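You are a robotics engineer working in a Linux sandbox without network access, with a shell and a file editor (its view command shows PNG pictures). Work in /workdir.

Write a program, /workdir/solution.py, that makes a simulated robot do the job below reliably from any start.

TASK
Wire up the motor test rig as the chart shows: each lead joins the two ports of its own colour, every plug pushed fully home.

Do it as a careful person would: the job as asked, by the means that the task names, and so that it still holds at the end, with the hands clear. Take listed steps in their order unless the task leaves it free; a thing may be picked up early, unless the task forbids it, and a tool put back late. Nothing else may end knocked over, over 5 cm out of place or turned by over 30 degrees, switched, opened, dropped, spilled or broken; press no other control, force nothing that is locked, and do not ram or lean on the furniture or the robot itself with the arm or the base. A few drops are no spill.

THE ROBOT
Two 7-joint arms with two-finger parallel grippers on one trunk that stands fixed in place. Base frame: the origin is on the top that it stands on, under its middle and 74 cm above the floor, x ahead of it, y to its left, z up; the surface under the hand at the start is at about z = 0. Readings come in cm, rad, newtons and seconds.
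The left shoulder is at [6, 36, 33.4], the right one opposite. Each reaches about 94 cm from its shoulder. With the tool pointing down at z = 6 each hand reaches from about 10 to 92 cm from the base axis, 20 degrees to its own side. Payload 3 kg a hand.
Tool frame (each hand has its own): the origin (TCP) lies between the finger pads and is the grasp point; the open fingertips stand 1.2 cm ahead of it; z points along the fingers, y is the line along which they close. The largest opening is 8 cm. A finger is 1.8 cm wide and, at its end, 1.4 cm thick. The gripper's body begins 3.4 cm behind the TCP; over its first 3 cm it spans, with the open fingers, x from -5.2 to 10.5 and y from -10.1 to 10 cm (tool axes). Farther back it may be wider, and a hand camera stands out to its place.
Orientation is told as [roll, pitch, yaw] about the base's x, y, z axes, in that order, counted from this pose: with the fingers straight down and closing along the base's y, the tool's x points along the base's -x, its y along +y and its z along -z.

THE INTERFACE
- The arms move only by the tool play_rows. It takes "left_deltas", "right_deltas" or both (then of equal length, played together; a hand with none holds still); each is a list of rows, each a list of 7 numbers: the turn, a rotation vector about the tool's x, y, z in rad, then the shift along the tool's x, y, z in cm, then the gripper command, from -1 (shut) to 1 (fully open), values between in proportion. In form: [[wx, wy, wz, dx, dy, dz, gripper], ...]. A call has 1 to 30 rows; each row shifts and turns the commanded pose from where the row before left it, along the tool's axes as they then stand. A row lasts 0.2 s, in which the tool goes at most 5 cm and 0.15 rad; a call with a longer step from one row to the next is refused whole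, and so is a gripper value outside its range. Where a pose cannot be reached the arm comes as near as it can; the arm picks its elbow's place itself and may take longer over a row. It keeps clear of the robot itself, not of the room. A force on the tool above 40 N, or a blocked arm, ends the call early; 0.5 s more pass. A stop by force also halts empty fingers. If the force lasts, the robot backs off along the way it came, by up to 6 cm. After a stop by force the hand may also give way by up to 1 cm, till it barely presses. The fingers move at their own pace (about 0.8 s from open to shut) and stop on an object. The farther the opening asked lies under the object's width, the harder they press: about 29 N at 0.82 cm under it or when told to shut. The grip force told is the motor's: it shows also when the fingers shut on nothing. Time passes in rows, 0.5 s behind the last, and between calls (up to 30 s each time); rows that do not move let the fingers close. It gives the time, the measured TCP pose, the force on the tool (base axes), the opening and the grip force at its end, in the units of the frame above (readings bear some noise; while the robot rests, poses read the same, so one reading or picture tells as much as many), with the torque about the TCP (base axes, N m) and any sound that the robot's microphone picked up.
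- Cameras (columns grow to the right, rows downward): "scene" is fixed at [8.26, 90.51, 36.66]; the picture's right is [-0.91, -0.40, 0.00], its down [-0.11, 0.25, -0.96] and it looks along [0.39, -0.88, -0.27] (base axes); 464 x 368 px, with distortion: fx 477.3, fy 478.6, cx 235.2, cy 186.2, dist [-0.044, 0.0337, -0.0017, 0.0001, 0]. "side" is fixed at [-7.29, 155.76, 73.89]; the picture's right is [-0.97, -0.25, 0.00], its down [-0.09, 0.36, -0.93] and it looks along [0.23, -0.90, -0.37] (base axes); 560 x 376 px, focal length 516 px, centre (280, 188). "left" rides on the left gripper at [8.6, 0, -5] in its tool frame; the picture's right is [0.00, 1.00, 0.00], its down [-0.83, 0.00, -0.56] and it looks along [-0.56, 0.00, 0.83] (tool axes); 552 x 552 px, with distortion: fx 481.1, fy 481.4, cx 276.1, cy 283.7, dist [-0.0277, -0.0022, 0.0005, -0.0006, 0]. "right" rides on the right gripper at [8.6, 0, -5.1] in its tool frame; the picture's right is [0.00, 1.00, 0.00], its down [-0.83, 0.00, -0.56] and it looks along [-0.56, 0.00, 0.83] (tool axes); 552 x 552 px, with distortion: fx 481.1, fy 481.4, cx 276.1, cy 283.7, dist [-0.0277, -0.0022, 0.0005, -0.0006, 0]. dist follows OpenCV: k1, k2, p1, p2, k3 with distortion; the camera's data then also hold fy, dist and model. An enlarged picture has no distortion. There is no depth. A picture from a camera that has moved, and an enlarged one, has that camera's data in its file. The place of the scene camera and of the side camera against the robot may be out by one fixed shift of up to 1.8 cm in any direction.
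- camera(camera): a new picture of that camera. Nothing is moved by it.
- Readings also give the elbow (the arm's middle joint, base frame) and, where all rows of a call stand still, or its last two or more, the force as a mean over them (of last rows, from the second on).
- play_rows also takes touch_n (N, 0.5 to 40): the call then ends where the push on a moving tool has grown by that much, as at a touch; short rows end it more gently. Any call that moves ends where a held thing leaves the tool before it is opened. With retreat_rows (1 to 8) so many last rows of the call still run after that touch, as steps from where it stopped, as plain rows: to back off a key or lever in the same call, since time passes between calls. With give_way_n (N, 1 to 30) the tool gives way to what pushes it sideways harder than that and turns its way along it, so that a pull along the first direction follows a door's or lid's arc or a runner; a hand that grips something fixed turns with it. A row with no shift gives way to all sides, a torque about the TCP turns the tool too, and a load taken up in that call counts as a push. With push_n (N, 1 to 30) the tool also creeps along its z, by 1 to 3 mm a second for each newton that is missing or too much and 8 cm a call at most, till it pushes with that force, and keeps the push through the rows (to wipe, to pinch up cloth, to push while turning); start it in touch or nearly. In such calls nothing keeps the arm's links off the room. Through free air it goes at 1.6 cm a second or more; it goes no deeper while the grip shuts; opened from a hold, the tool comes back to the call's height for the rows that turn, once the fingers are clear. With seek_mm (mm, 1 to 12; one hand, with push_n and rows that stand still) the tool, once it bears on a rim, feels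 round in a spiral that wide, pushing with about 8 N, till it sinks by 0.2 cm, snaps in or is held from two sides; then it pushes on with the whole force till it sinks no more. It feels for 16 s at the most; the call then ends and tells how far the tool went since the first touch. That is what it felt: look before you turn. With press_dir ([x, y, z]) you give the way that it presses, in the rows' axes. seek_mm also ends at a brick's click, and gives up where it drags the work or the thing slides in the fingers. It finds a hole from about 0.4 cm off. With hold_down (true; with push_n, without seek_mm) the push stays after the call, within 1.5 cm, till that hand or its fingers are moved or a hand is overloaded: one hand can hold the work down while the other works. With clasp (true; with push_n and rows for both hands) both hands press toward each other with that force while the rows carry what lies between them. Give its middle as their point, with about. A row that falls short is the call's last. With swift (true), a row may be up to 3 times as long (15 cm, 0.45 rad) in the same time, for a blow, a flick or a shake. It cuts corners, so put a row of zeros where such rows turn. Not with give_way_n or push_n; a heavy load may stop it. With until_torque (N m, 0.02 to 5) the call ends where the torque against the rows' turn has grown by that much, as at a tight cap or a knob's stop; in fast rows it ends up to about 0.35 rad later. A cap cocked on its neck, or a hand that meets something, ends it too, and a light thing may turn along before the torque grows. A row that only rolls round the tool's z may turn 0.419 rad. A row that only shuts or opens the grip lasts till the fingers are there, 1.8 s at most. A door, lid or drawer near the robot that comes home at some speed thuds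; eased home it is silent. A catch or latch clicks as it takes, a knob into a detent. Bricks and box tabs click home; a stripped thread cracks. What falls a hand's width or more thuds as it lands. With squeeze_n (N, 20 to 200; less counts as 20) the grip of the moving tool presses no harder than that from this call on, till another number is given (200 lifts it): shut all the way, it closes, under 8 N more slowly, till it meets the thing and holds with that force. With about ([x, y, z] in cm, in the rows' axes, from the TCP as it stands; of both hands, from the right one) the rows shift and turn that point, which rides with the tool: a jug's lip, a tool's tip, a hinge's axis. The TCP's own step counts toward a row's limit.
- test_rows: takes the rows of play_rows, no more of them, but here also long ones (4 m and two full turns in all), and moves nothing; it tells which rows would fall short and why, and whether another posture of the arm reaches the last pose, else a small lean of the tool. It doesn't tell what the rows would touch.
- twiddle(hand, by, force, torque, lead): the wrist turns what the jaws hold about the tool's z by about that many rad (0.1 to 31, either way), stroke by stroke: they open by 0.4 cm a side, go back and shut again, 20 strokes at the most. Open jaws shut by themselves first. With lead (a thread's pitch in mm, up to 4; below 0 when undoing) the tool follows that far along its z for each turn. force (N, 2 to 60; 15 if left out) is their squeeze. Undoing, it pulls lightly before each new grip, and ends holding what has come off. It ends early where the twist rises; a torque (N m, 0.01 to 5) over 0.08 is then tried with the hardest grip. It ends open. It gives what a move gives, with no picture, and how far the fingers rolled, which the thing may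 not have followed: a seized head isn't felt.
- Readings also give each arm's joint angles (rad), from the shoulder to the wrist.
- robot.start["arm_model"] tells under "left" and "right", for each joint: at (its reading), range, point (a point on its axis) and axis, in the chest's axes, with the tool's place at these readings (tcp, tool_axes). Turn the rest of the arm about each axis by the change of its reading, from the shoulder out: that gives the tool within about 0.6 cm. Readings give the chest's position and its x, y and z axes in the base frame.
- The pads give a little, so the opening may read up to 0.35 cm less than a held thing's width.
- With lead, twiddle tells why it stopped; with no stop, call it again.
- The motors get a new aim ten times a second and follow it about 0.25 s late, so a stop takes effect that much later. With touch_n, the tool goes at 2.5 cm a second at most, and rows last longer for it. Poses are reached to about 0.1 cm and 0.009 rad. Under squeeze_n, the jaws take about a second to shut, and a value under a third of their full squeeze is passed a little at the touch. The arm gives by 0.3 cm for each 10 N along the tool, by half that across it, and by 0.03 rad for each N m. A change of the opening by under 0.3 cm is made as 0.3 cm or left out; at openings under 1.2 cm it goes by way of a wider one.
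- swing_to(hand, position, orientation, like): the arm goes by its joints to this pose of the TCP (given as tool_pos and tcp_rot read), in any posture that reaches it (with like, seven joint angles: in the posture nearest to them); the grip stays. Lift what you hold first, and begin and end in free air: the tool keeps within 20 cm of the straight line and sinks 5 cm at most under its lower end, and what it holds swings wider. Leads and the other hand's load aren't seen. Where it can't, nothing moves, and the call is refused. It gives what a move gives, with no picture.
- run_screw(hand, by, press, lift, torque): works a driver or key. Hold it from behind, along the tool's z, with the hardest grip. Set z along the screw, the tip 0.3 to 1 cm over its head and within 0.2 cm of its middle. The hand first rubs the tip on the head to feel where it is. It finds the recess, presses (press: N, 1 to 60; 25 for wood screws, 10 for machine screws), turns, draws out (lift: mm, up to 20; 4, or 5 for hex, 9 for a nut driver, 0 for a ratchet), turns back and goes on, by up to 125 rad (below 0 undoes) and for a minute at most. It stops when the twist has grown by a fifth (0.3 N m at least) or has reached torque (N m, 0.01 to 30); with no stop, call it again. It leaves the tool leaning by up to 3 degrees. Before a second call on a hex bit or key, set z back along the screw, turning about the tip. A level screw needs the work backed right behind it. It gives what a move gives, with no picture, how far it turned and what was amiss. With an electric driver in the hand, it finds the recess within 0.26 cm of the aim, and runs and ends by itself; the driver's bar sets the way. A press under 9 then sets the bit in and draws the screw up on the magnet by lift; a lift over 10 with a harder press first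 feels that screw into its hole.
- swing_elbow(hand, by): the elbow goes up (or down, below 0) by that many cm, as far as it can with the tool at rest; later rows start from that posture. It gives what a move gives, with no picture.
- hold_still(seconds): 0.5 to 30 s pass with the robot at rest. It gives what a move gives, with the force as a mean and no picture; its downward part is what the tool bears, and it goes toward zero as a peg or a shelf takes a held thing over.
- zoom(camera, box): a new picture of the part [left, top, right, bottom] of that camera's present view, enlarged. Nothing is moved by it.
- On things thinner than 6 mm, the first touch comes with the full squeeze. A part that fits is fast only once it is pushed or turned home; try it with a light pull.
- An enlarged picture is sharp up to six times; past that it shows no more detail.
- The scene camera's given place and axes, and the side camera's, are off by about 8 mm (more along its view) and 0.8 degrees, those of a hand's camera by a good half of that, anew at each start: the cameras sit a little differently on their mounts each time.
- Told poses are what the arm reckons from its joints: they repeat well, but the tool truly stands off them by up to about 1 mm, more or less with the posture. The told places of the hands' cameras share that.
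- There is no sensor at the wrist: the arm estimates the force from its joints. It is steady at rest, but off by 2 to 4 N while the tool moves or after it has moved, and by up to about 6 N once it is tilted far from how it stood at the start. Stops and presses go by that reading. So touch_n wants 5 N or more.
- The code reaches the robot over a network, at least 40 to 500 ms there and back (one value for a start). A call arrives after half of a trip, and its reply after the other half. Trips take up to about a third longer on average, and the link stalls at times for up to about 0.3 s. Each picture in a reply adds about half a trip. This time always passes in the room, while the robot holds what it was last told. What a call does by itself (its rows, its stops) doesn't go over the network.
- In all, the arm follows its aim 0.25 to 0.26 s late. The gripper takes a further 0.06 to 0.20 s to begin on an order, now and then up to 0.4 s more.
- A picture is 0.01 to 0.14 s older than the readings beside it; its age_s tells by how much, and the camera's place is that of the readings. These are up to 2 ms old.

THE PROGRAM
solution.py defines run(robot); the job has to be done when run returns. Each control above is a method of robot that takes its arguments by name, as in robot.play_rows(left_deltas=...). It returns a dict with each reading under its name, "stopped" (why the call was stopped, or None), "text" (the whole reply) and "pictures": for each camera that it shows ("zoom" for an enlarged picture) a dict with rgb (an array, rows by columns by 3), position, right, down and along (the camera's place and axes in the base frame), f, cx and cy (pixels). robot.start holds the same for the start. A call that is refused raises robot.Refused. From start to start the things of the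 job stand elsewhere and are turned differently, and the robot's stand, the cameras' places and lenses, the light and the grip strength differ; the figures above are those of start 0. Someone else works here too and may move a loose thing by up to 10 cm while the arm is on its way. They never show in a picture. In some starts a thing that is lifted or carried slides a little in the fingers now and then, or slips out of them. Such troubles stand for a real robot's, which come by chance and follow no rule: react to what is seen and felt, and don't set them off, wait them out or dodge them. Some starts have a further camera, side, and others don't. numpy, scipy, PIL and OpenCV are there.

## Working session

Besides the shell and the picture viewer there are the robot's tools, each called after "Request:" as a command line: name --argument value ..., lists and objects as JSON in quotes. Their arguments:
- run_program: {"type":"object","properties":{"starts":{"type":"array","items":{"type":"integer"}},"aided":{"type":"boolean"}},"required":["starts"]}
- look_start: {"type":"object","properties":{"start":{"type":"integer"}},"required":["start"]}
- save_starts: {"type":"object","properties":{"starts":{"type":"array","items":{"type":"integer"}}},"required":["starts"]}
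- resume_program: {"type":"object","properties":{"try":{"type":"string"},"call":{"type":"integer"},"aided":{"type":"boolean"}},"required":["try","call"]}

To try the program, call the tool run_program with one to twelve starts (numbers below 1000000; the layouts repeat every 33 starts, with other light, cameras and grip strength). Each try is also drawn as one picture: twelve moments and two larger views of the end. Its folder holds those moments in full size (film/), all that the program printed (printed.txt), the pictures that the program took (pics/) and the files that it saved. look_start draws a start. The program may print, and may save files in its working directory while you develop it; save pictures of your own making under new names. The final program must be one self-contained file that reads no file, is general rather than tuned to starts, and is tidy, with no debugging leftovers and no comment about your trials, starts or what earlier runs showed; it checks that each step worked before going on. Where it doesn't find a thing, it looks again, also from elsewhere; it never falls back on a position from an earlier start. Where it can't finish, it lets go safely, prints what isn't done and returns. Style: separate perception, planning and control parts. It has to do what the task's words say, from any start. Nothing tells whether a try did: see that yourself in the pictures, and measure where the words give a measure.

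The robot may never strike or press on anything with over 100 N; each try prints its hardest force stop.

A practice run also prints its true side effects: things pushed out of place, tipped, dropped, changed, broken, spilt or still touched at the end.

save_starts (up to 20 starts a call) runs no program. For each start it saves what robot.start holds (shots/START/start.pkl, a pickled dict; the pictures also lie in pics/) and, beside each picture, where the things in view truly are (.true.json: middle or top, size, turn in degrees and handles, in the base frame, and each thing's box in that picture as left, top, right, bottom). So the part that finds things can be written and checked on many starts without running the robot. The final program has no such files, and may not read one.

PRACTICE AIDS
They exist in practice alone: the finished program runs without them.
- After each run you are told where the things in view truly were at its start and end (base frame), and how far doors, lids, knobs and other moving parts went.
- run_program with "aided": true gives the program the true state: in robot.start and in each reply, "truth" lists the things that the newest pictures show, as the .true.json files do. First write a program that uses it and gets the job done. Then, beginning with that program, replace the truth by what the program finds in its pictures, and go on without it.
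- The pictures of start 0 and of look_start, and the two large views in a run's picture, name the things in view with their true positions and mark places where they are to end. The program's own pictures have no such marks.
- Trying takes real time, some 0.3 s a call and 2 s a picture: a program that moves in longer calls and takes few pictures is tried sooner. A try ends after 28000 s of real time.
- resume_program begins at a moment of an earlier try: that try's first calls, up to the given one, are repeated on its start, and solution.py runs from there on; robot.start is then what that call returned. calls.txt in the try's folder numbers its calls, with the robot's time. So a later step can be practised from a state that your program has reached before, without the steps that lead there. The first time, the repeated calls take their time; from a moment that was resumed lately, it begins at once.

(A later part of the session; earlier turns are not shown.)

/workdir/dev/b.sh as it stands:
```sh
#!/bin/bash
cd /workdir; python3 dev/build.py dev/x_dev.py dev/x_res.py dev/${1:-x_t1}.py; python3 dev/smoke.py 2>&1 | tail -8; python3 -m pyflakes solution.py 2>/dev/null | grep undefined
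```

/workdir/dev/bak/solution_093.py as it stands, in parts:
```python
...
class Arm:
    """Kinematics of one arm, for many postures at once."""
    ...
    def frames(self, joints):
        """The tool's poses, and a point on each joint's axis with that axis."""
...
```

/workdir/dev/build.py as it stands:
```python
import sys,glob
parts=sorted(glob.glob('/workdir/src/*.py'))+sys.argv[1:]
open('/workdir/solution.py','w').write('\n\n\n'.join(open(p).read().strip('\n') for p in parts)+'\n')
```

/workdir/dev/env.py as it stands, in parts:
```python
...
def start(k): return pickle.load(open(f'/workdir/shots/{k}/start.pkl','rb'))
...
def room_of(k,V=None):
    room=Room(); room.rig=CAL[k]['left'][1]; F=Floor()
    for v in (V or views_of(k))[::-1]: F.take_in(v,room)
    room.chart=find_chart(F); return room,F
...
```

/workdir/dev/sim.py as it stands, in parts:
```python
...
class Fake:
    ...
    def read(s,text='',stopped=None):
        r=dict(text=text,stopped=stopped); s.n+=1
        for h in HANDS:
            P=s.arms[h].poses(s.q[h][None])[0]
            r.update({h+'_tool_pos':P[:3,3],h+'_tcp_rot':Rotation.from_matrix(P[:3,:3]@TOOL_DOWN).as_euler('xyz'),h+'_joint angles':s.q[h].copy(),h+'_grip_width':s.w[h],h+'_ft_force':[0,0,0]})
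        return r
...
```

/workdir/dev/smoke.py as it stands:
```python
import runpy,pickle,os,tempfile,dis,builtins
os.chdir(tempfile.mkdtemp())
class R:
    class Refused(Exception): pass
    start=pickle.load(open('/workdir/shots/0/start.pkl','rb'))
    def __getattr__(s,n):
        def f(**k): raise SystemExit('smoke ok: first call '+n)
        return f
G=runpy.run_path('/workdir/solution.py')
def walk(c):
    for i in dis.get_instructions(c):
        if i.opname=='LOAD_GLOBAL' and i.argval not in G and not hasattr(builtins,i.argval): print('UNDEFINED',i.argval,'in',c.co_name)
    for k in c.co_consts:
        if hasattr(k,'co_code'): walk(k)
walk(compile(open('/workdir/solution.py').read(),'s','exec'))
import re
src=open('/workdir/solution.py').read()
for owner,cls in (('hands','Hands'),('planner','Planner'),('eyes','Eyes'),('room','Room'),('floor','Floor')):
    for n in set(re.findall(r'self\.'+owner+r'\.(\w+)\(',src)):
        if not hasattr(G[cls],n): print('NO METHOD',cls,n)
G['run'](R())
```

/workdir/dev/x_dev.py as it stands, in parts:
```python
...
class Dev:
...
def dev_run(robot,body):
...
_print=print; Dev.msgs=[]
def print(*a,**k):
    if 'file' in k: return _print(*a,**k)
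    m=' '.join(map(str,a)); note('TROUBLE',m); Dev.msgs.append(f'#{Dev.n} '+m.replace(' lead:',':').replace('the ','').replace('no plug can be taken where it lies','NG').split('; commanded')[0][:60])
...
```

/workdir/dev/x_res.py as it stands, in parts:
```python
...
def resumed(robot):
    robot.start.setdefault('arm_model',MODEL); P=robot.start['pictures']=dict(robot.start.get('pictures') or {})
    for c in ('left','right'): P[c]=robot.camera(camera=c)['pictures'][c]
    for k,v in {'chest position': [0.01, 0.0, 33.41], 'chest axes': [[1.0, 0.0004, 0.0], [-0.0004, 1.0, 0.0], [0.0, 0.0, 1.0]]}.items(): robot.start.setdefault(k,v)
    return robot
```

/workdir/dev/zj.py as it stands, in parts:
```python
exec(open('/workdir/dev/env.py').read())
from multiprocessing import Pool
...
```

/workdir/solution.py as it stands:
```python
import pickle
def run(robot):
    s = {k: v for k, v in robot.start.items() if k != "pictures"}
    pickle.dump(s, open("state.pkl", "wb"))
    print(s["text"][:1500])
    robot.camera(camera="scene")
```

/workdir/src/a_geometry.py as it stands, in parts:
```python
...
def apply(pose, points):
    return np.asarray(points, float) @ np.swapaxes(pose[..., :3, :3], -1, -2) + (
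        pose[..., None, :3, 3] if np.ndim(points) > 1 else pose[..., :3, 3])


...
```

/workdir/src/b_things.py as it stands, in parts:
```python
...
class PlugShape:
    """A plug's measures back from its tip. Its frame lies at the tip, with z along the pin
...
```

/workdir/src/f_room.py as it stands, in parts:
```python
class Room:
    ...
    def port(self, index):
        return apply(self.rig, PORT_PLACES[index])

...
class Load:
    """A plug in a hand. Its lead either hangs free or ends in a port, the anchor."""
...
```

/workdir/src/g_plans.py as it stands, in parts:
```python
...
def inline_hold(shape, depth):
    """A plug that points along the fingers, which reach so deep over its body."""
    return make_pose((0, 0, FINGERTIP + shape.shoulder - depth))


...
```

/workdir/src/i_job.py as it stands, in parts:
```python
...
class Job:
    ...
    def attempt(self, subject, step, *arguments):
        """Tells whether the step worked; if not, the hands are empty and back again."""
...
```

```bash
cd /workdir; cat dev/x_res.py; sed -n 1,200p dev/x_dev.py | cut -c1-220; cat dev/x_t1.py; ls runs/094_start160; cat dev/env.py
```

```text
MODEL={'left': {'at': [-0.16424, -0.19181, 0.00349, 2.44625, 0.00087, 0.88837, -0.16144], 'range': [[-2.86234, 2.86234], [-1.72788, 1.72788], [-2.86234, 2.86234], [0.10472, 3.03687], [-2.86234, 2.86234], [-0.57596, 3.12414], [-3.64774, 2.07694]], 'point': [[6.0, 36.0, 0.0], [6.0, 36.0, 0.0], [0.06, 35.01, 31.02], [8.05, 36.31, 32.6], [42.58, 41.93, 14.74], [42.58, 41.93, 14.74], [51.25, 43.34, 4.03]], 'axis': [[0.0, 0.0, -1.0], [-0.1635, 0.9865, 0.0], [0.1881, 0.0312, -0.9817], [-0.1602, 0.9871, 0.0007], [-0.7652, -0.1246, 0.6316], [-0.1608, 0.987, -0.0001], [0.0011, 0.0003, 1.0]], 'slides': [False, False, False, False, False, False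, False], 'tcp': [51.24, 43.33, -5.97], 'tool_axes': [[-1.0, 0.0, 0.0011], [0.0, 1.0, -0.0003], [-0.0011, -0.0003, -1.0]]}, 'right': {'at': [0.31119, -0.07278, 0.09826, 2.17747, 0.00855, 1.03515, 0.40352], 'range': [[-2.86234, 2.86234], [-1.72788, 1.72788], [-2.86234, 2.86234], [0.10472, 3.03687], [-2.86234, 2.86234], [-0.57596, 3.12414], [-3.64774, 2.07694]], 'point': [[6.0, -36.0, 0.0], [6.0, -36.0, 0.0], [3.81, -36.7, 31.52], [11.36, -33.43, 32.12], [45.57, -18.69, 19.66], [45.57, -18.69, 19.66], [53.67, -15.21, 8.98]], 'axis': [[0.0, 0.0, 1.0], [-0.3063, 0.9519, 0.0], [-0.0693, -0.0223, 0.9973], [-0.3979, 0.9174, -0.0071], [0.791, 0.3391, -0.5092], [-0.3939, 0.9192, 0.0003], [0.0012, 0.0008, -1.0]], 'slides': [False, False, False, False, False, False, False], 'tcp': [53.68, -15.2, -1.02], 'tool_axes': [[-1.0, -0.0013, -0.0012], [-0.0013, 1.0, 0.0008], [0.0012, 0.0008, -1.0]]}}
def resumed(robot):
    robot.start.setdefault('arm_model',MODEL); P=robot.start['pictures']=dict(robot.start.get('pictures') or {})
    for c in ('left','right'): P[c]=robot.camera(camera=c)['pictures'][c]
    for k,v in {'chest position': [0.01, 0.0, 33.41], 'chest axes': [[1.0, 0.0004, 0.0], [-0.0004, 1.0, 0.0], [0.0, 0.0, 1.0]]}.items(): robot.start.setdefault(k,v)
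    return robot
import pickle,time,traceback,functools
np.set_printoptions(precision=2,suppress=True,linewidth=200)
class Dev:
    F=None; n=0; robot=None; fits=[]; job=None; truth=None; depth=0; quiet=False; states=[]
def note(*a): print(*a,file=Dev.F); Dev.F.flush()
class Spy:
    def __init__(s,r): s.r=r; s.start=r.start; s.Refused=r.Refused
    def __getattr__(s,name):
        def f(**k):
            Dev.n+=1
            try: r=getattr(s.r,name)(**k)
            except s.Refused as e: note(f'   #{Dev.n} {name} REFUSED',str(e)[:300]); raise
            if 'truth' in r and r['truth']: Dev.truth=r['truth']
            if 'stopped' in r and 'left_tool_pos' in r:
                h=k.get('hand') or ('left' if 'left_deltas' in k else 'right')
                extra=[l for l in r['text'].splitlines() if l.startswith('heard') or 'short' in l or 'slid' in l]
                o={a:b for a,b in k.items() if a not in('hand','left_deltas','right_deltas','position','orientation','like','press_dir','about')}
                if not Dev.quiet or r['stopped']: note(f'   #{Dev.n} t{r["t"]:.0f} {name[:4]} {h[0]}',np.array(r[h+'_tool_pos']),np.round(np.array(r[h+'_tcp_rot'])/DEG).astype(int),'w',r[h+'_grip_width'],'F',np.array(r[h
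            else: note(f'   #{Dev.n} {name}',k)
            return r
        return f
def brief(a):
    if isinstance(a,PlugShape): return a.colour
    if isinstance(a,Errand): return f'{a.shape.colour}>{a.port}'
    if isinstance(a,Load): return f'curl{a.curl}'
    if isinstance(a,(str,int,np.integer)): return str(a)
    return '.'
def trace(cls,name):
    f=getattr(cls,name)
    @functools.wraps(f)
    def g(self,*a,**k):
        note(f'> {name}',*map(brief,a),'cpu',round(time.process_time()))
        return f(self,*a,**k)
    setattr(cls,name,g)
def pack(v):
    ok,b=cv2.imencode('.jpg',v.image.astype(np.uint8)[:,:,::-1],[cv2.IMWRITE_JPEG_QUALITY,97,cv2.IMWRITE_JPEG_SAMPLING_FACTOR,cv2.IMWRITE_JPEG_SAMPLING_FACTOR_444])
    return dict(jpg=b,pose=v.pose,focal=v.focal,centre=v.centre,dist=v.dist,**v.dev)
_vi=View.__init__
def _vinit(s,picture,mount=np.eye(4),balls=((),()),palette=None,*a,**k):
    _vi(s,picture,mount,balls,palette,*a,**k); s.dev=dict(span=(a or (42,))[0],balls=balls,palette=palette and dict(vars(palette)),n=Dev.n,truth=Dev.truth,tools=Dev.job and {h:(Dev.job.hands.pose(h),Dev.job.hands.width(h
View.__init__=_vinit
def logged(kind,views,shape,guess,pose,fit,**more):
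    d=inverse(guess)@pose; c=apply(pose,(0,0,-shape.end/2))
    T=[t for t in (Dev.truth or []) if t['name']==shape.colour+' plug']
    t=min(T,key=lambda t:length(c-t['centre'])) if T else None
    held=kind in('hold','blade'); t=None if kind not in('rest','near') else t
    note('   fit',len(Dev.fits),kind,shape.colour,*(('tip',pose[:3,3],'tilt',np.round(pose[:2,2]/DEG),'abs',round((np.arctan2(pose[1,0],pose[0,0])/DEG+90)%180-90)) if held else (c,'slope',round(np.arcsin(pose[2,2])/DEG))
    Dev.fits.append(dict(kind=kind,views=[pack(v) for v in views],colour=shape.colour,guess=guess,pose=pose,fits=fit,n=Dev.n,**more))
def caller(): return traceback.extract_stack()[-3].name
_fit,_track,_rest,_blade=fit_plug,track_plug,locate_resting_plug,track_blade
def fit_plug(views,doubts,shape,guess,spread,*a):
    r=_fit(views,doubts,shape,guess,spread,*a)
    if caller()=='pick_up': logged('near',views,shape,guess,*r)
    return r
def track_plug(view,doubt,shape,hold,spread):
    r=_track(view,doubt,shape,hold,spread); logged('over' if caller()=='hand_over' else 'hold',[view],shape,hold,*r); return r
def locate_resting_plug(views,shape,guess,room):
    r=_rest(views,shape,guess,room); logged('rest',views,shape,guess,*r); return r
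def track_blade(V,shape,hold):
    r=_blade(V,shape,hold); logged('blade',V,shape,hold,*r); return r
_tap=Job.tap
def _ltap(s,hand,plug):
    Dev.quiet=True
    try: r=_tap(s,hand,plug)
    finally: Dev.quiet=False
    m=min((shifted(seated_pose(s.room.rig,p,PlugShape('white')),.92*UP) for p in (8,9)),key=lambda m:length((m-r)[:3,3])); d=inverse(m)@r; e=inverse(m)@plug
    note(f'   #{Dev.n} tap want',e[:2,3],'got',d[:3,3],'tw',round((np.arctan2(d[1,0],d[0,0])/DEG+90)%180-90),'F',np.round(s.hands.reading[hand+'_ft_force']),'snap'*s.hands.heard('snap')); return r
Job.tap=_ltap
_ld=Job.lay_down
def _lld(s,hand,errand,ways):
    w=_ld(s,hand,errand,ways); c=w.pose[:3,:3]@s.loads[hand].curl; note('   curl',round(np.arctan2(c[1],c[0])/DEG)%360); return w
Job.lay_down=_lld
_up=Planner.useful_picks
def _lup(s,errand,plug,curl):
    r=_up(s,errand,plug,curl)
    if not r:
        note('   no useful pick; picks:',len(s.picks(errand.shape,plug)),'state',len(Dev.states))
        Dev.states.append(dict(colour=errand.shape.colour,port=errand.port,anchor_port=errand.anchor_port,plug=plug,curl=curl,room=pickle.dumps(vars(s.room)),seen=s.floor.seen.astype(np.float16),shares={k:v.astype(np.flo
    return r
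Planner.useful_picks=_lup
for _n in [n for n in vars(Job) if n not in('__init__','go','go_to_any','rest','look_at','wired','errand','grasp','hover','take_up','let_go','tap','look_from_side','go_over_port','disc_offset','attempt','loose_plugs','lo
def snap(tag,point=None):
    J=Dev.job; R=J.hands.robot
    try:
        h=min(HANDS,key=lambda h:J.hands.pose(h)[2,3]); p=J.hands.pose(h)[:3,3]
        note('   SNAP',tag); R.camera(camera=h); R.camera(camera=other(h))
        v=View(R.start['pictures']['scene']); u=np.clip(v.project(p*(1,1,.6)),(70,70),(394,298)); R.zoom(camera='scene',box=[int(x) for x in np.r_[u-70,u+70]])
    except Exception as e: note('snap failed',e)
_rec=Job.recover
def _lrec(s):
    if any(np.abs(s.hands.joints(h)-s.planner.rests[h]).max()>.1 for h in HANDS): snap('recover')
    return _rec(s)
Job.recover=_lrec
_sd=Job.set_down
def _lsd(s,hand):
    had=hand in s.loads; c=had and s.loads[hand].shape.colour; r=_sd(s,hand)
    if had: note('   set down at',s.spots[c])
    return r
Job.set_down=_lsd
_do=Job.disc_offset
def _ldo(s,hand,place):
    r=_do(s,hand,place); note('   disc',r); return r
Job.disc_offset=_ldo
def dev_run(robot,body):
    Dev.F=open('log.txt','w')
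    try:
        Dev.job=Job(Spy(robot)); body(Dev.job)
    except Exception as e:
        traceback.print_exc(file=Dev.F); print('EXC',str(e)[:100])
    if Dev.job: pickle.dump((Dev.job.rigs,[pack(v) for v in getattr(Dev.job,'port_views',[])],dict(Dev.job.room.seated)),open('ports.pkl','wb'))
    pickle.dump(Dev.snaps,open('snaps.pkl','wb')); pickle.dump(Dev.zooms,open('zooms.pkl','wb'))
    pickle.dump(Dev.states,open('states.pkl','wb'))
    pickle.dump(Dev.fits,open('fits.pkl','wb')); Dev.F.close()

_ti=PortWatch.take_in; _me=PortWatch.measure
def _lme(s,views,*a):
    r=s.last=_me(s,views,*a)
    if len(views)>1: note('   joint',s.port,len(views),np.round(r,2))
    return r
PortWatch.measure=_lme
def _lti(s,view,rig):
    packed=pack(view); before,ag=s.signs,s.agreement; _ti(s,view,rig); fit=round(s.signs-before,1); s.open=s.signs<-2.4; c=apply(rig,PORT_PLACES[s.port]); T=[round(t['centre'][2]-c[2]-1.05,1) for t in Dev.truth or () if 
    w=s.agreement-ag; w=w if w>0 else -w/2
    Dev.zooms.append((s.port,dict(packed,rig=rig,who=caller(),rise=s.last[0],fit=fit,weight=w,open=s.open,true=T)))
    if not s.open: note('   port',s.port,np.round([s.last[0],fit,w],2),T)
PortWatch.take_in=_lti
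_print=print; Dev.msgs=[]
def print(*a,**k):
    if 'file' in k: return _print(*a,**k)
    m=' '.join(map(str,a)); note('TROUBLE',m); Dev.msgs.append(f'#{Dev.n} '+m.replace(' lead:',':').replace('the ','').replace('no plug can be taken where it lies','NG').split('; commanded')[0][:60])
_ic=Hands.is_caught
def _lic(s,hand):
    r=_ic(s,hand); note('   caught',r); return r
Hands.is_caught=_lic

Dev.snaps={}; Dev.zooms=[]
_cn=Job.connect
def _lcn(s,errand):
    Dev.snaps[Dev.n]=pickle.dumps(dict(rigs=s.rigs,ports=s.ports,spots=s.spots,room=vars(s.room),mounts=s.eyes.mounts,palettes={h:vars(p) for h,p in s.eyes.palettes.items()},mishaps=s.planner.mishaps,laid=s.planner.laid)
Job.connect=_lcn
def restore(job,blob):
    S=pickle.loads(blob); job.rigs,job.ports,job.spots=S['rigs'],S['ports'],S['spots']; vars(job.room).update(S['room']); job.eyes.mounts=S['mounts']; job.planner.mishaps=S['mishaps']; job.planner.laid=S['laid']
    for h,d in S['palettes'].items(): P=job.eyes.palettes[h]=Palette.__new__(Palette); vars(P).update(d)
    for h in HANDS: job.hands.opening[h]=min(8,job.hands.width(h))
_pl=Hands.play
def _lpl(s,hand,poses,**o):
    r=_pl(s,hand,poses,**o)
    if r and o.get('touch_n')==5:
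        note('   GUARD',(s.force(hand)@s.pose(hand)[:3,:3]).round(1)); Dev.msgs.append(f'#{Dev.n} G'); s.robot.camera(camera=hand)
    return r
Hands.play=_lpl
def run(robot):
    def body(job):
        job.ROUNDS=4; job.ATTEMPTS=5; job.wire_up()
    dev_run(robot,body)
    _print(len(Dev.job.room.seated),Dev.job.undone(),' / '.join(Dev.msgs)[:600])
calls.txt
film
film.png
pics
printed.txt
solution.py
state.pkl
import sys,glob,pickle,json,time
for _p in sorted(glob.glob('/workdir/src/*.py')): exec(compile(open(_p).read(),_p,'exec'))
PORTS=list(zip('blue yellow orange blue yellow orange black red white white red black'.split(),PORT_PLACES))
np.set_printoptions(precision=2,suppress=True,linewidth=170)
def start(k): return pickle.load(open(f'/workdir/shots/{k}/start.pkl','rb'))
def loadpic(path):
    c=json.load(open(path[:-4]+'.json')); c['rgb']=cv2.imread(path)[:,:,::-1].copy(); return c
def survey(k):
    return pickle.load(open(sorted(glob.glob(f'/workdir/runs/*_start{k}/survey.pkl'))[-1],'rb'))
def save(ims,cols,path='/workdir/dev/a.png',scale=1):
    h=max(i.shape[0] for i in ims); w=max(i.shape[1] for i in ims); out=[]
    for i in ims:
        if i.ndim==2: i=np.dstack([i]*3)
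        o=np.zeros((h+2,w+2,3),np.uint8); o[:i.shape[0],:i.shape[1]]=np.clip(i,0,255); out.append(o)
    while len(out)%cols: out.append(out[0]*0)
    a=np.vstack([np.hstack(out[i:i+cols]) for i in range(0,len(out),cols)])
    cv2.imwrite(path,cv2.resize(a,None,fx=scale,fy=scale,interpolation=cv2.INTER_AREA)[:,:,::-1])
def own_balls(tool,opening):
    b=finger_balls(opening); return apply(tool,b[:,:3]),b[:,3]+0.15
CAL=pickle.load(open('/workdir/dev/cal.pkl','rb'))
def views_of(k,tags=('over',)):
    L=survey(k); P={h:Palette(View(p,CAL[k][h][0],own_balls(T,8)),CAL[k][h][1]) for t,h,p,_,T in L if t=='mid'}
    return [View(p,CAL[k][h][0],own_balls(T,8),P[h]) for t,h,p,_,T in L if t in tags]
def true_plugs(k):
    T={}
    for l in survey(k):
        for t in l[3]:
            if t['name'].endswith('plug'): T[(t['name'],tuple(t['centre']))]=t
    return list(T.values())

def room_of(k,V=None):
    room=Room(); room.rig=CAL[k]['left'][1]; F=Floor()
    for v in (V or views_of(k))[::-1]: F.take_in(v,room)
    room.chart=find_chart(F); return room,F
def draw_plug(im,v,sh,pose,S=1,col=(255,0,255)):
    for rings in ([(sh.pin,sh.radius),(sh.shoulder,sh.radius),(sh.neck,.25)],[(0.05,.13),(.2,.2),(sh.pin,.2)]):
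        p,_=outline(v,pose,np.concatenate([ring(r,32)-b*UP for b,r in rings])); u=(v.project(apply(pose,p))+.5)*S-.5
        for x in u: cv2.circle(im,np.round(x).astype(int).tolist(),1,col,-1)
def unpack(d):
    P=None
    if d['palette']: P=Palette.__new__(Palette); P.__dict__.update(d['palette'])
    R=d['pose']; pic=dict(rgb=cv2.imdecode(d['jpg'],1)[:,:,::-1],position=R[:3,3],right=R[:3,0],down=R[:3,1],along=R[:3,2],f=d['focal'][0],fy=d['focal'][1],cx=d['centre'][0],cy=d['centre'][1],dist=d['dist'])
    return View(pic,np.eye(4),d['balls'],P,d.get('span',42))
def rundir(x=None):
    import os
    L=sorted(glob.glob(f'/workdir/runs/*_start{x}' if x is not None and '_' not in str(x) else f'/workdir/runs/{x or "*"}'),key=os.path.getmtime); return L[-1]
def fits_of(x=None): return pickle.load(open(rundir(x)+'/fits.pkl','rb'))
def picmap(d):
    import os,re
    P=sorted((p for p in glob.glob(d+'/pics/*.png') if not os.path.basename(p).startswith('000_')),key=lambda p:int(os.path.basename(p).split('_')[0]))
    N=[int(m[1]) for l in open(d+'/log.txt') if (m:=re.match(r'\s+#(\d+) (camera|zoom)',l)) and 'REFUSED' not in l]
    return dict(zip(N,P[len(P)-len(N):]))
```

```bash
cd /workdir; cat > /tmp/c.py <<'E'
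exec(open('/workdir/dev/env.py').read())
room,F=room_of(28); print(repr(room.rig.round(4).tolist())); print(repr(room.chart.round(4).tolist()))
print(apply(room.rig,PORT_PLACES))
open('/workdir/dev/x_e16.py','w').write(f'''
def run(robot):
    def body(job):
        R=job.room; R.rig=np.array({room.rig.tolist()}); R.chart=np.array({room.chart.tolist()})
        job.rigs=dict(left=R.rig,right=R.rig); job.ports=dict(blue=(0,3),yellow=(1,4),orange=(2,5),white=(9,8),red=(10,7),black=(11,6)); R.pairs=list(job.ports.values())
        for p in (0,1,2,3,4,5,6,7,9,10,11): R.seated[p]=np.zeros(3)
        sh=PlugShape('white'); job.loads['left']=Load(sh,inline_hold(sh,1.3),R.port(9))
        job.hands.opening=dict(left=0,right=3.0)
        job.attempt('white',job.rest,'right')
    dev_run(resumed(robot),body)
    _print(' / '.join(Dev.msgs)[:600])
''')
E
python3 /tmp/c.py; sed -i "s/note(f'   #{Dev.n} {name} REFUSED',str(e)\[:300\]); raise/note(f'   #{Dev.n} {name} REFUSED',str(e)[:300],np.round(k.get('like',0),2)); raise/" dev/x_dev.py; grep -n "if not Dev.quiet" dev/x_dev.py | cut -c150-600; bash dev/b.sh x_e16; grep -c REFUSED runs/091*/log.txt runs/089*/log.txt | tr '\n' ' '; grep -h REFUSED runs/09*/log.txt runs/08[4-9]*/log.txt | cut -d' ' -f5- | sed 's/[0-9.-]\+/N/g' | sort | uniq -c | sort -rn | head | cut -c1-330
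```

```text
[[1.0, 0.0048, -0.0, 37.7792], [-0.0048, 1.0, 0.0, 0.1865], [0.0, -0.0, 1.0, -0.0009], [0.0, 0.0, 0.0, 1.0]]
[[0.9998, 0.0175, 0.0, 47.2], [-0.0175, 0.9998, -0.0, 11.6], [-0.0, 0.0, 1.0, 0.0], [0.0, 0.0, 0.0, 1.0]]
[[40.57 -5.77  2.65]
 [37.75 -5.75  2.65]
 [34.93 -5.74  2.65]
 [40.6   0.17  2.65]
 [37.78  0.19  2.65]
 [34.96  0.2   2.65]
 [39.92  6.83  2.65]
 [36.29  6.84  2.65]
 [32.96  3.54  2.65]
 [27.42  3.26  2.15]
 [29.27 13.11  2.96]
 [29.28 15.52  2.96]]
(r[h+'_tcp_rot'])/DEG).astype(int),'w',r[h+'_grip_width'],'F',np.array(r[h+'_ft_force']).round(0),o or '',(r['stopped'] or '').split('; the commanded')[0].split('hand): ')[-1],' '.join(extra)[:300])
smoke ok: first call camera
runs/091_start125/log.txt:13 runs/091_start126/log.txt:1 runs/091_start127/log.txt:5 runs/091_start128/log.txt:3 runs/091_start129/log.txt:1 runs/091_start130/log.txt:0 runs/091_start131/log.txt:8 runs/091_start132/log.txt:2 runs/091_start133/log.txt:1 runs/091_start134/log.txt:1 runs/091_start135/log.txt:0 runs/091_start136/log.txt:0 runs/089_start113/log.txt:2 runs/089_start114/log.txt:1 runs/089_start115/log.txt:3 runs/089_start116/log.txt:8 runs/089_start117/log.txt:2 runs/089_start118/log.txt:4 runs/089_start119/log.txt:12 runs/089_start120/log.txt:2 runs/089_start121/log.txt:0 runs/089_start122/log.txt:1 runs/089_start123/log.txt:13 runs/089_start124/log.txt:0     119 swing_to REFUSED it found no way there; nothing moved
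```

```bash
cd /workdir; python3 - <<'E'
p='dev/x_dev.py'; s=open(p).read()
s=s.replace("o or '',(r['stopped']","o or '',*([np.array(r[g+'_joint angles']) for g in HANDS] if Dev.joints else ()),(r['stopped']").replace("quiet=False; states=[]","quiet=False; states=[]; joints=False")
open(p,'w').write(s)
p='dev/x_e16.py'; s=open(p).read(); s=s.replace("    def body(job):\n","    Dev.joints=True\n    def body(job):\n"); open(p,'w').write(s)
E
bash dev/b.sh x_e16
```

```text
smoke ok: first call camera
```

Request:
resume_program --try "093_start160" --call 1404

```text
start 160: the program ran to its end; ended at 2336 s after 56 calls; force stops 0; side effects: none; picture: runs/095_start160/film.png
truly, at the start (base frame, cm): red lead middle [40.9, 32.2, 0.3]; red plug middle [39.1, 24.5, 0.6], turned -175.0 degrees; red plug middle [43.5, 24.7, 0.6], turned -175.0 degrees; black lead middle [33.2, 32.0, 0.3]; black plug middle [31.2, 24.2, 0.6], turned -177.0 degrees; black plug middle [35.6, 24.4, 0.6], turned -176.0 degrees; blue lead middle [41.8, -22.9, 0.3]; blue plug middle [42.7, -14.9, 0.6], turned 160.0 degrees; blue plug middle [46.7, -16.6, 0.6], turned 159.0 degrees; yellow lead middle [33.3, -28.2, 0.3]; yellow plug middle [33.5, -20.3, 0.6], turned 164.0 degrees; yellow plug middle [37.7, -21.6, 0.6], turned 164.0 degrees; orange lead middle [20.0, -16.6, 0.3]; orange plug middle [16.9, -9.2, 0.6], turned -172.0 degrees; orange plug middle [21.3, -8.7, 0.6], turned -172.0 degrees; white lead middle [21.7, 34.1, 0.3]
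truly, at the end (base frame, cm): red lead middle [33.0, 9.3, 8.5]; red plug middle [36.2, 6.9, 3.7], turned -70.0 degrees; red plug middle [29.2, 13.1, 4.0], turned -67.0 degrees; black lead middle [33.4, 10.9, 9.3]; black plug middle [39.8, 6.9, 3.7], turned 13.0 degrees; black plug middle [29.2, 15.5, 4.0], turned 150.0 degrees; blue lead middle [43.7, -2.4, 8.7]; blue plug middle [40.5, 0.3, 3.7], turned 172.0 degrees; blue plug middle [40.5, -5.6, 3.7], turned 107.0 degrees; yellow lead middle [40.5, -2.8, 9.0]; yellow plug middle [37.7, 0.3, 3.7], turned -151.0 degrees; yellow plug middle [37.7, -5.6, 3.7], turned 165.0 degrees; orange lead middle [37.7, -3.7, 8.8]; orange plug middle [34.9, 0.3, 3.7], turned -109.0 degrees; orange plug middle [34.9, -5.6, 3.7], turned 63.0 degrees; white lead middle [23.1, 3.0, 2.1]
#4 white: right arm found no way back / #14 right arm was stopped (stopped (right hand): arm was blocked
```

```bash
cd /workdir; cut -c1-260 runs/095_start160/log.txt | head -80
```

```text
   #1 t2208 play r [12.37 -0.65 13.57] [ -27   32 -170] w 3.0 F [ 2.  0. -0.] {'touch_n': 12} [0.69 0.24 0.19 2.56 0.87 1.15 0.22] [ 1.12 -0.14  0.27  2.85 -2.29  0.34  0.17]  
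   #2 t2223 play r [12.47 -0.74 13.56] [ -27   32 -170] w 3.0 F [1. 1. 0.] {'touch_n': 12} [0.69 0.24 0.19 2.56 0.87 1.15 0.22] [ 1.12 -0.14  0.26  2.85 -2.29  0.33  0.17]  
   #3 t2240 play r [12.46 -0.74 13.56] [ -27   32 -170] w 3.0 F [ 1.  0. -0.] {'touch_n': 12} [0.69 0.24 0.19 2.56 0.87 1.15 0.22] [ 1.12 -0.14  0.26  2.85 -2.29  0.33  0.17]  
   #4 t2255 play r [12.37 -0.81 13.59] [ -27   32 -170] w 3.0 F [2. 1. 0.] {'touch_n': 12} [0.69 0.24 0.19 2.56 0.87 1.15 0.22] [ 1.12 -0.14  0.27  2.85 -2.29  0.33  0.17]  
TROUBLE white: the right arm found no way back
   SNAP recover
   #5 camera {'camera': 'left'}
   #6 camera {'camera': 'right'}
snap failed 'scene'
> recover cpu 60
> set_down right cpu 60
   #7 t2256 play r [11.54 -1.94 15.26] [ -27   32 -170] w 3.0 F [ 0.  1. -2.]  [0.69 0.24 0.19 2.56 0.87 1.15 0.22] [ 1.11 -0.25  0.28  2.9  -2.2   0.28  0.1 ]  
   #8 t2258 play r [11.55 -1.92 15.25] [ -27   32 -170] w 1.68 F [ 0.  1. -2.]  [0.69 0.24 0.19 2.56 0.87 1.15 0.22] [ 1.11 -0.25  0.28  2.9  -2.2   0.28  0.1 ]  
   #9 t2259 play r [11.11 -2.47 16.07] [ -27   32 -170] w 1.68 F [ 0.  1. -1.] {'touch_n': 12} [0.69 0.24 0.19 2.56 0.87 1.15 0.22] [ 1.1  -0.31  0.29  2.93 -2.15  0.25  0.05]  
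   #10 t2260 play r [10.79 -3.05 16.87] [ -27   32 -170] w 1.68 F [ 1.  1. -1.] {'touch_n': 5} [0.69 0.24 0.19 2.56 0.87 1.15 0.22] [ 1.12 -0.36  0.27  2.96 -2.08  0.23 -0.02]  
   #11 t2261 play r [10.79 -3.04 16.87] [ -27   32 -170] w 6.02 F [ 1.  1. -1.]  [0.69 0.24 0.19 2.56 0.87 1.15 0.22] [ 1.12 -0.36  0.27  2.96 -2.08  0.23 -0.02]  
   #12 t2269 swin r [11.97  0.78 22.16] [ -26   35 -167] w 6.02 F [ 1. -2. -0.]  [0.69 0.24 0.19 2.56 0.87 1.15 0.22] [ 0.99 -0.46  0.34  2.91 -1.74  0.14 -0.46]  
   #13 t2270 swin r [12.84  3.26 27.15] [ -27   39 -166] w 6.02 F [ 1. -2. -1.]  [0.69 0.24 0.19 2.56 0.87 1.15 0.22] [ 1.   -0.55  0.32  2.9  -1.4   0.13 -0.87]  
   #14 t2272 swin r [14.56  2.05 27.36] [ -16   35 -161] w 6.02 F [-0.  0.  1.]  [0.69 0.24 0.19 2.56 0.87 1.15 0.22] [ 1.23 -0.57  0.1   2.94 -0.99  0.31 -1.35] the arm was blocked 
TROUBLE the right arm was stopped (stopped (right hand): the arm was blocked; the commanded pose is now the measured one)
> set_down left cpu 67
   #15 t2273 play l [19.15  3.03 10.34] [-11  56  -3] w 1.06 F [-0.  2.  2.]  [0.67 0.27 0.16 2.52 0.83 1.17 0.22] [ 1.23 -0.58  0.1   2.94 -0.99  0.31 -1.35]  
   #16 swing_to REFUSED it found no way there; nothing moved [ 1.04  0.11  0.09  2.61  0.3   0.7  -0.04]
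   #17 t2278 play l [20.11  0.71  9.93] [ -8  17 -54] w 1.06 F [ 1.  2. -0.]  [-0.39  0.83  1.35  2.56 -0.83  0.93  0.78] [ 1.23 -0.58  0.1   2.94 -0.99  0.31 -1.35]  
   #18 swing_to REFUSED it found no way there; nothing moved [ 0.25  0.32  0.89  2.46 -0.23  0.93 -0.02]
   #19 t2284 play l [19.81  1.3   8.5 ] [ -8  25 -75] w 1.06 F [ 0.  1. -1.]  [-0.35  1.62  1.47  2.37 -1.27  1.77  0.77] [ 1.23 -0.58  0.1   2.94 -0.99  0.31 -1.35]  left hand out of reach, approached as far as the arm can: row 16 (row 16: the arm would meet 
   #20 swing_to REFUSED it found no way there; nothing moved [ 0.06  0.99  1.16  2.13 -0.68  1.63  0.07]
   #21 t2288 play l [19.95  0.98  8.97] [ -29   40 -110] w 1.06 F [1. 0. 0.]  [-0.07  1.44  1.38  2.09 -0.95  1.93  0.31] [ 1.23 -0.58  0.1   2.94 -0.99  0.31 -1.35]  
   #22 swing_to REFUSED it found no way there; nothing moved [ 0.56  0.7   0.72  2.01 -0.37  1.64  0.03]
   #23 t2288 play l [19.95  0.99  8.96] [ -29   40 -110] w 1.06 F [1. 1. 0.]  [-0.07  1.44  1.38  2.09 -0.95  1.93  0.31] [ 1.23 -0.58  0.1   2.94 -0.99  0.31 -1.35]  left hand out of reach, approached as far as the arm can: row 1 (row 1: the arm would meet th
   #24 swing_to REFUSED it found no way there; nothing moved [ 0.63  0.76  0.67  1.93 -0.35  1.74 -0.09]
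   #25 t2289 play l [19.95  0.99  8.96] [ -29   40 -110] w 1.06 F [1. 1. 0.]  [-0.07  1.44  1.38  2.09 -0.95  1.93  0.31] [ 1.23 -0.58  0.1   2.94 -0.99  0.31 -1.35]  left hand out of reach, approached as far as the arm can: row 1 (row 1: the arm would meet th
   #26 swing_to REFUSED it found no way there; nothing moved [ 0.54  1.09  0.82  1.66 -0.43  2.14 -0.12]
   #27 t2293 play l [20.   -0.69  9.9 ] [ -71   55 -149] w 1.06 F [ 0. -1.  2.]  [ 0.32  1.43  1.16  1.62 -0.63  2.32  0.17] [ 1.23 -0.58  0.1   2.94 -0.99  0.31 -1.35]  
   #28 swing_to REFUSED it found no way there; nothing moved [ 0.5   0.38  0.66  2.33 -0.17  1.19 -0.65]
   #29 t2298 play l [15.99  0.05  9.3 ] [ -52   41 -133] w 1.06 F [1. 0. 1.]  [ 0.08  1.65  1.4   1.9  -0.86  2.16  0.26] [ 1.23 -0.58  0.1   2.94 -0.99  0.31 -1.35]  left hand out of reach, approached as far as the arm can: row 21 (row 21: the arm would meet 
   #30 swing_to REFUSED it found no way there; nothing moved [ 0.33  0.71  0.92  2.16 -0.42  1.51 -0.42]
   #31 t2299 play l [15.99  0.05  9.3 ] [ -52   41 -133] w 1.06 F [1. 0. 1.]  [ 0.08  1.65  1.4   1.9  -0.86  2.16  0.26] [ 1.23 -0.58  0.1   2.94 -0.99  0.31 -1.35]  left hand out of reach, approached as far as the arm can: row 1 (row 1: the arm would meet th
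   #32 swing_to REFUSED it found no way there; nothing moved [ 0.43  0.78  0.85  2.04 -0.41  1.65 -0.51]
   #33 t2300 play l [15.99  0.05  9.3 ] [ -52   41 -133] w 1.06 F [1. 0. 1.]  [ 0.08  1.65  1.4   1.9  -0.86  2.16  0.26] [ 1.23 -0.58  0.1   2.94 -0.99  0.31 -1.35]  left hand out of reach, approached as far as the arm can: row 1 (row 1: the arm would meet th
   #34 swing_to REFUSED it found no way there; nothing moved [ 0.37  1.08  1.02  1.89 -0.57  1.95 -0.19]
   #35 t2304 play l [17.01 -0.01  9.48] [ -56   43 -143] w 1.06 F [-0.  0.  0.]  [ 0.18  1.56  1.35  1.84 -0.83  2.23  0.14] [ 1.23 -0.58  0.1   2.94 -0.99  0.31 -1.35]  
   #36 swing_to REFUSED it found no way there; nothing moved [ 0.46  0.88  0.89  1.96 -0.5   1.82 -0.28]
   #37 t2308 play l [18.28 -0.03 10.08] [ -50   43 -139] w 1.06 F [-0.  0. -2.]  [ 0.12  1.67  1.44  1.85 -0.93  2.31  0.21] [ 1.23 -0.58  0.1   2.94 -0.99  0.31 -1.35]  
   #38 swing_to REFUSED it found no way there; nothing moved [ 0.42  0.88  0.93  1.97 -0.54  1.81 -0.23]
   #39 t2309 play l [18.12  0.02 10.06] [ -50   43 -139] w 1.06 F [ 0. -0. -2.]  [ 0.12  1.67  1.44  1.85 -0.93  2.31  0.21] [ 1.23 -0.58  0.1   2.94 -0.99  0.31 -1.35]  left hand out of reach, approached as far as the arm can: row 1 (row 1: the arm would meet
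   #40 t2311 play l [18.15 -0.04  6.06] [ -50   43 -139] w 1.06 F [-0. -1.  1.] {'touch_n': 8} [ 0.15  1.65  1.35  1.84 -0.98  2.23  0.14] [ 1.23 -0.58  0.1   2.94 -0.99  0.31 -1.35]  
   #41 t2312 play l [18.15 -0.04  6.06] [ -50   43 -139] w 1.65 F [-0. -1.  1.]  [ 0.14  1.65  1.35  1.84 -0.98  2.23  0.14] [ 1.23 -0.58  0.1   2.94 -0.99  0.31 -1.35]  
   #42 t2313 play l [18.52 -1.92  7.14] [ -50   43 -139] w 1.65 F [ 0. -1.  0.]  [ 0.22  1.54  1.32  1.78 -0.91  2.19  0.08] [ 1.23 -0.58  0.1   2.94 -0.99  0.31 -1.35]  
   #43 t2315 play l [18.52 -1.91  7.13] [ -50   43 -139] w 5.46 F [ 0. -1.  0.]  [ 0.21  1.54  1.32  1.78 -0.91  2.19  0.08] [ 1.23 -0.58  0.1   2.94 -0.99  0.31 -1.35]  
   #44 t2316 play l [18.45 -2.1   7.14] [ -50   43 -139] w 5.46 F [ 1. -1.  1.] {'touch_n': 12} [ 0.23  1.51  1.29  1.78 -0.89  2.16  0.06] [ 1.23 -0.58  0.1   2.94 -1.    0.31 -1.35] the arm was blocked (upper arm on something outside) 
   #45 t2317 play l [18.56 -1.89  7.1 ] [ -50   43 -139] w 5.46 F [ 0. -1.  0.]  [ 0.24  1.45  1.25  1.79 -0.85  2.12  0.03] [ 1.23 -0.58  0.1   2.94 -1.    0.31 -1.35]  
   #46 t2318 play l [18.56 -1.89  7.1 ] [ -50   43 -139] w 1.65 F [ 0. -1.  0.]  [ 0.24  1.45  1.25  1.79 -0.85  2.12  0.03] [ 1.23 -0.58  0.1   2.94 -1.    0.31 -1.35]  
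   #47 t2319 play l [18.7  -2.81  7.64] [ -50   43 -139] w 1.65 F [ 0. -0. -0.] {'touch_n': 12} [ 0.26  1.44  1.26  1.75 -0.85  2.14  0.02] [ 1.23 -0.58  0.1   2.94 -1.    0.31 -1.35]  
   #48 t2326 play l [ 21.35 -15.8   14.51] [ -50   43 -139] w 1.65 F [-1. -1. -1.] {'touch_n': 5} [ 0.7   1.46  1.32  1.02 -0.9   2.44 -0.18] [ 1.23 -0.58  0.1   2.94 -1.    0.31 -1.35]  
   #49 t2327 play l [ 21.35 -15.79  14.5 ] [ -50   43 -139] w 6.02 F [-1. -1. -0.]  [ 0.7   1.46  1.32  1.02 -0.9   2.44 -0.18] [ 1.23 -0.58  0.1   2.94 -1.    0.31 -1.35]  
   set down at [16.95  2.91 10.37]
   #50 t2328 swin l [ 21.52 -14.93  15.01] [ -46   46 -133] w 6.02 F [-1. -1. -0.]  [ 0.64  1.4   1.28  1.13 -0.84  2.37 -0.1 ] [ 1.23 -0.58  0.1   2.94 -1.    0.31 -1.35]  
   #51 t2329 swin l [ 21.9  -12.94  16.08] [ -38   49 -124] w 6.02 F [ 1. -1.  0.]  [ 0.54  1.29  1.24  1.31 -0.76  2.28  0.03] [ 1.23 -0.58  0.1   2.94 -1.    0.31 -1.35]  
   #52 t2331 swin l [24.79 -1.66 22.39] [ 17  64 -54] w 6.02 F [ 1. -1.  0.]  [ 0.38  0.74  0.93  1.75 -0.37  2.12  0.45] [ 1.23 -0.58  0.1   2.94 -1.    0.31 -1.35]  
   #53 t2334 swin l [31.93 22.3  35.74] [  1  37 -50] w 6.02 F [-0.  0. -1.]  [ 0.01 -0.46  0.54  2.4  -0.04  1.74 -0.45] [ 1.23 -0.58  0.1   2.94 -1.    0.31 -1.35]  
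   #54 t2336 swin l [37. 37. 44.] [  0   0 -90] w 6.02 F [ 1.  1. -0.]  [-0.02 -0.8  -0.01  2.5  -0.01  1.44 -1.6 ] [ 1.23 -0.58  0.1   2.94 -1.    0.31 -1.35]  
```

```bash
cd /workdir; cp dev/bak/solution_093.py solution.py; grep -h "blocked" runs/0[5-9]*/log.txt runs/09[23]*/printed.txt 2>/dev/null | cut -c1-200 | head -20; cat > /tmp/c.py <<'E'
exec(open('/workdir/dev/env.py').read())
A=Arm(start(0),'right')
for j in ([1.12,-0.14,0.26,2.85,-2.29,0.33,0.17],[0.99,-0.46,0.34,2.91,-1.74,0.14,-0.46],[1.,-0.55,0.32,2.9,-1.4,0.13,-0.87],[1.23,-0.58,0.1,2.94,-0.99,0.31,-1.35]):
    P,pts,_=A.frames(np.array([j])); print('upper',pts[0,2],'elbow',pts[0,3],'wrist',pts[0,4],'tool',P[0,:3,3])
A=Arm(start(0),'left')
for j in ([0.23,1.51,1.29,1.78,-0.89,2.16,0.06],):
    P,pts,_=A.frames(np.array([j])); print('upper',pts[0,2],'elbow',pts[0,3],'wrist',pts[0,4],'tool',P[0,:3,3])
E
python3 /tmp/c.py
```

```text
   #355 t596 play r [ 49.2  -33.02  22.46] [ 0  0 40] w 6.01 F [0. 2. 0.]  the arm was blocked (forearm on something outside) 
TROUBLE blue lead: the right hand did not get there (stopped in row 2 (right hand): the arm was blocked (forearm on something outside); the commanded pose is now the measured one)
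   #1165 t2089 swin l [51.75 32.11 38.91] [ -6  26 -50] w 2.64 F [ 2. -1. -0.]  the arm was blocked (hand on something outside) 
TROUBLE orange lead: the left arm was stopped (stopped (left hand): the arm was blocked (hand on something outside); the commanded pose is now the measured one)
   #1179 t2113 swin l [52.09 32.35 32.08] [ -7  25 -51] w 2.65 F [ 3. -1. -2.]  the arm was blocked (hand on something outside) 
TROUBLE orange lead: the left arm was stopped (stopped (left hand): the arm was blocked (hand on something outside); the commanded pose is now the measured one)
   #1079 t1793 play l [39.56 24.77 10.69] [  33   39 -106] w 1.02 F [ 2. -1.  2.]  the arm was blocked (arm near the robot's body) 
TROUBLE black lead: the left arm was stopped (stopped in row 18 (left hand): the arm was blocked (arm near the robot's body); the commanded pose is now the measured one)
   #162 t261 play r [ 39.09 -11.22  15.91] [ -4 -28  82] w 1.01 F [-0. -2.  0.]  the arm was blocked (forearm on something outside) 
TROUBLE blue lead: the right arm was stopped (stopped in row 20 (right hand): the arm was blocked (forearm on something outside); the commanded pose is now the measured one)
   #369 t574 swin r [20.54  1.86 25.69] [  4  -6 100] w 1.07 F [-0.  1.  0.]  the arm was blocked (upper arm on something outside) 
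TROUBLE yellow lead: the right arm was stopped (stopped (right hand): the arm was blocked (upper arm on something outside); the commanded pose is now the measured one)
   #1336 t2641 swin r [21.39 -3.61 31.03] [  5   5 175] w 5.98 F [-0.  0. -1.]  the arm was blocked 
TROUBLE the right arm was stopped (stopped (right hand): the arm was blocked; the commanded pose is now the measured one)
   #797 t1377 play l [35.67 28.8  10.1 ] [  10   11 -140] w 0.98 F [-2. -1.  2.]  the arm was blocked (arm near the robot's body) 
TROUBLE black lead: the left arm was stopped (stopped in row 5 (left hand): the arm was blocked (arm near the robot's body); the commanded pose is now the measured one)
   #462 t896 play l [27.73 10.   11.34] [-110   52  -66] w 3.97 F [ 0.  3. -3.]  the arm was blocked 
TROUBLE white lead: the left hand did not get there (stopped in row 8 (left hand): the arm was blocked; the commanded pose is now the measured one)
   #14 t2272 swin r [14.56  2.05 27.36] [ -16   35 -161] w 6.02 F [-0.  0.  1.]  [0.69 0.24 0.19 2.56 0.87 1.15 0.22] [ 1.23 -0.57  0.1   2.94 -0.99  0.31 -1.35] the arm was blocked 
TROUBLE the right arm was stopped (stopped (right hand): the arm was blocked; the commanded pose is now the measured one)
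upper [  4.1  -39.97  64.7 ] elbow [  5.64 -31.94  65.82] wrist [11.23 -9.18 34.3 ] tool [12.37 -0.94 13.41]
upper [ -1.67 -47.73  61.73] elbow [ -0.14 -40.4   65.18] wrist [ 11.6  -12.25  40.43] tool [12.07  0.8  22.12]
upper [ -2.9  -49.9   60.35] elbow [ -1.47 -42.88  64.45] wrist [ 11.46 -12.72  42.87] tool [12.76  3.39 27.24]
upper [  0.24 -52.32  59.84] elbow [  1.76 -45.58  64.35] wrist [ 11.24 -14.1   42.85] tool [14.57  2.13 27.64]
upper [36.71 28.82 35.33] elbow [35.05 21.07 33.04] wrist [ 27.19 -15.85  22.18] tool [18.28 -1.99  6.87]
```

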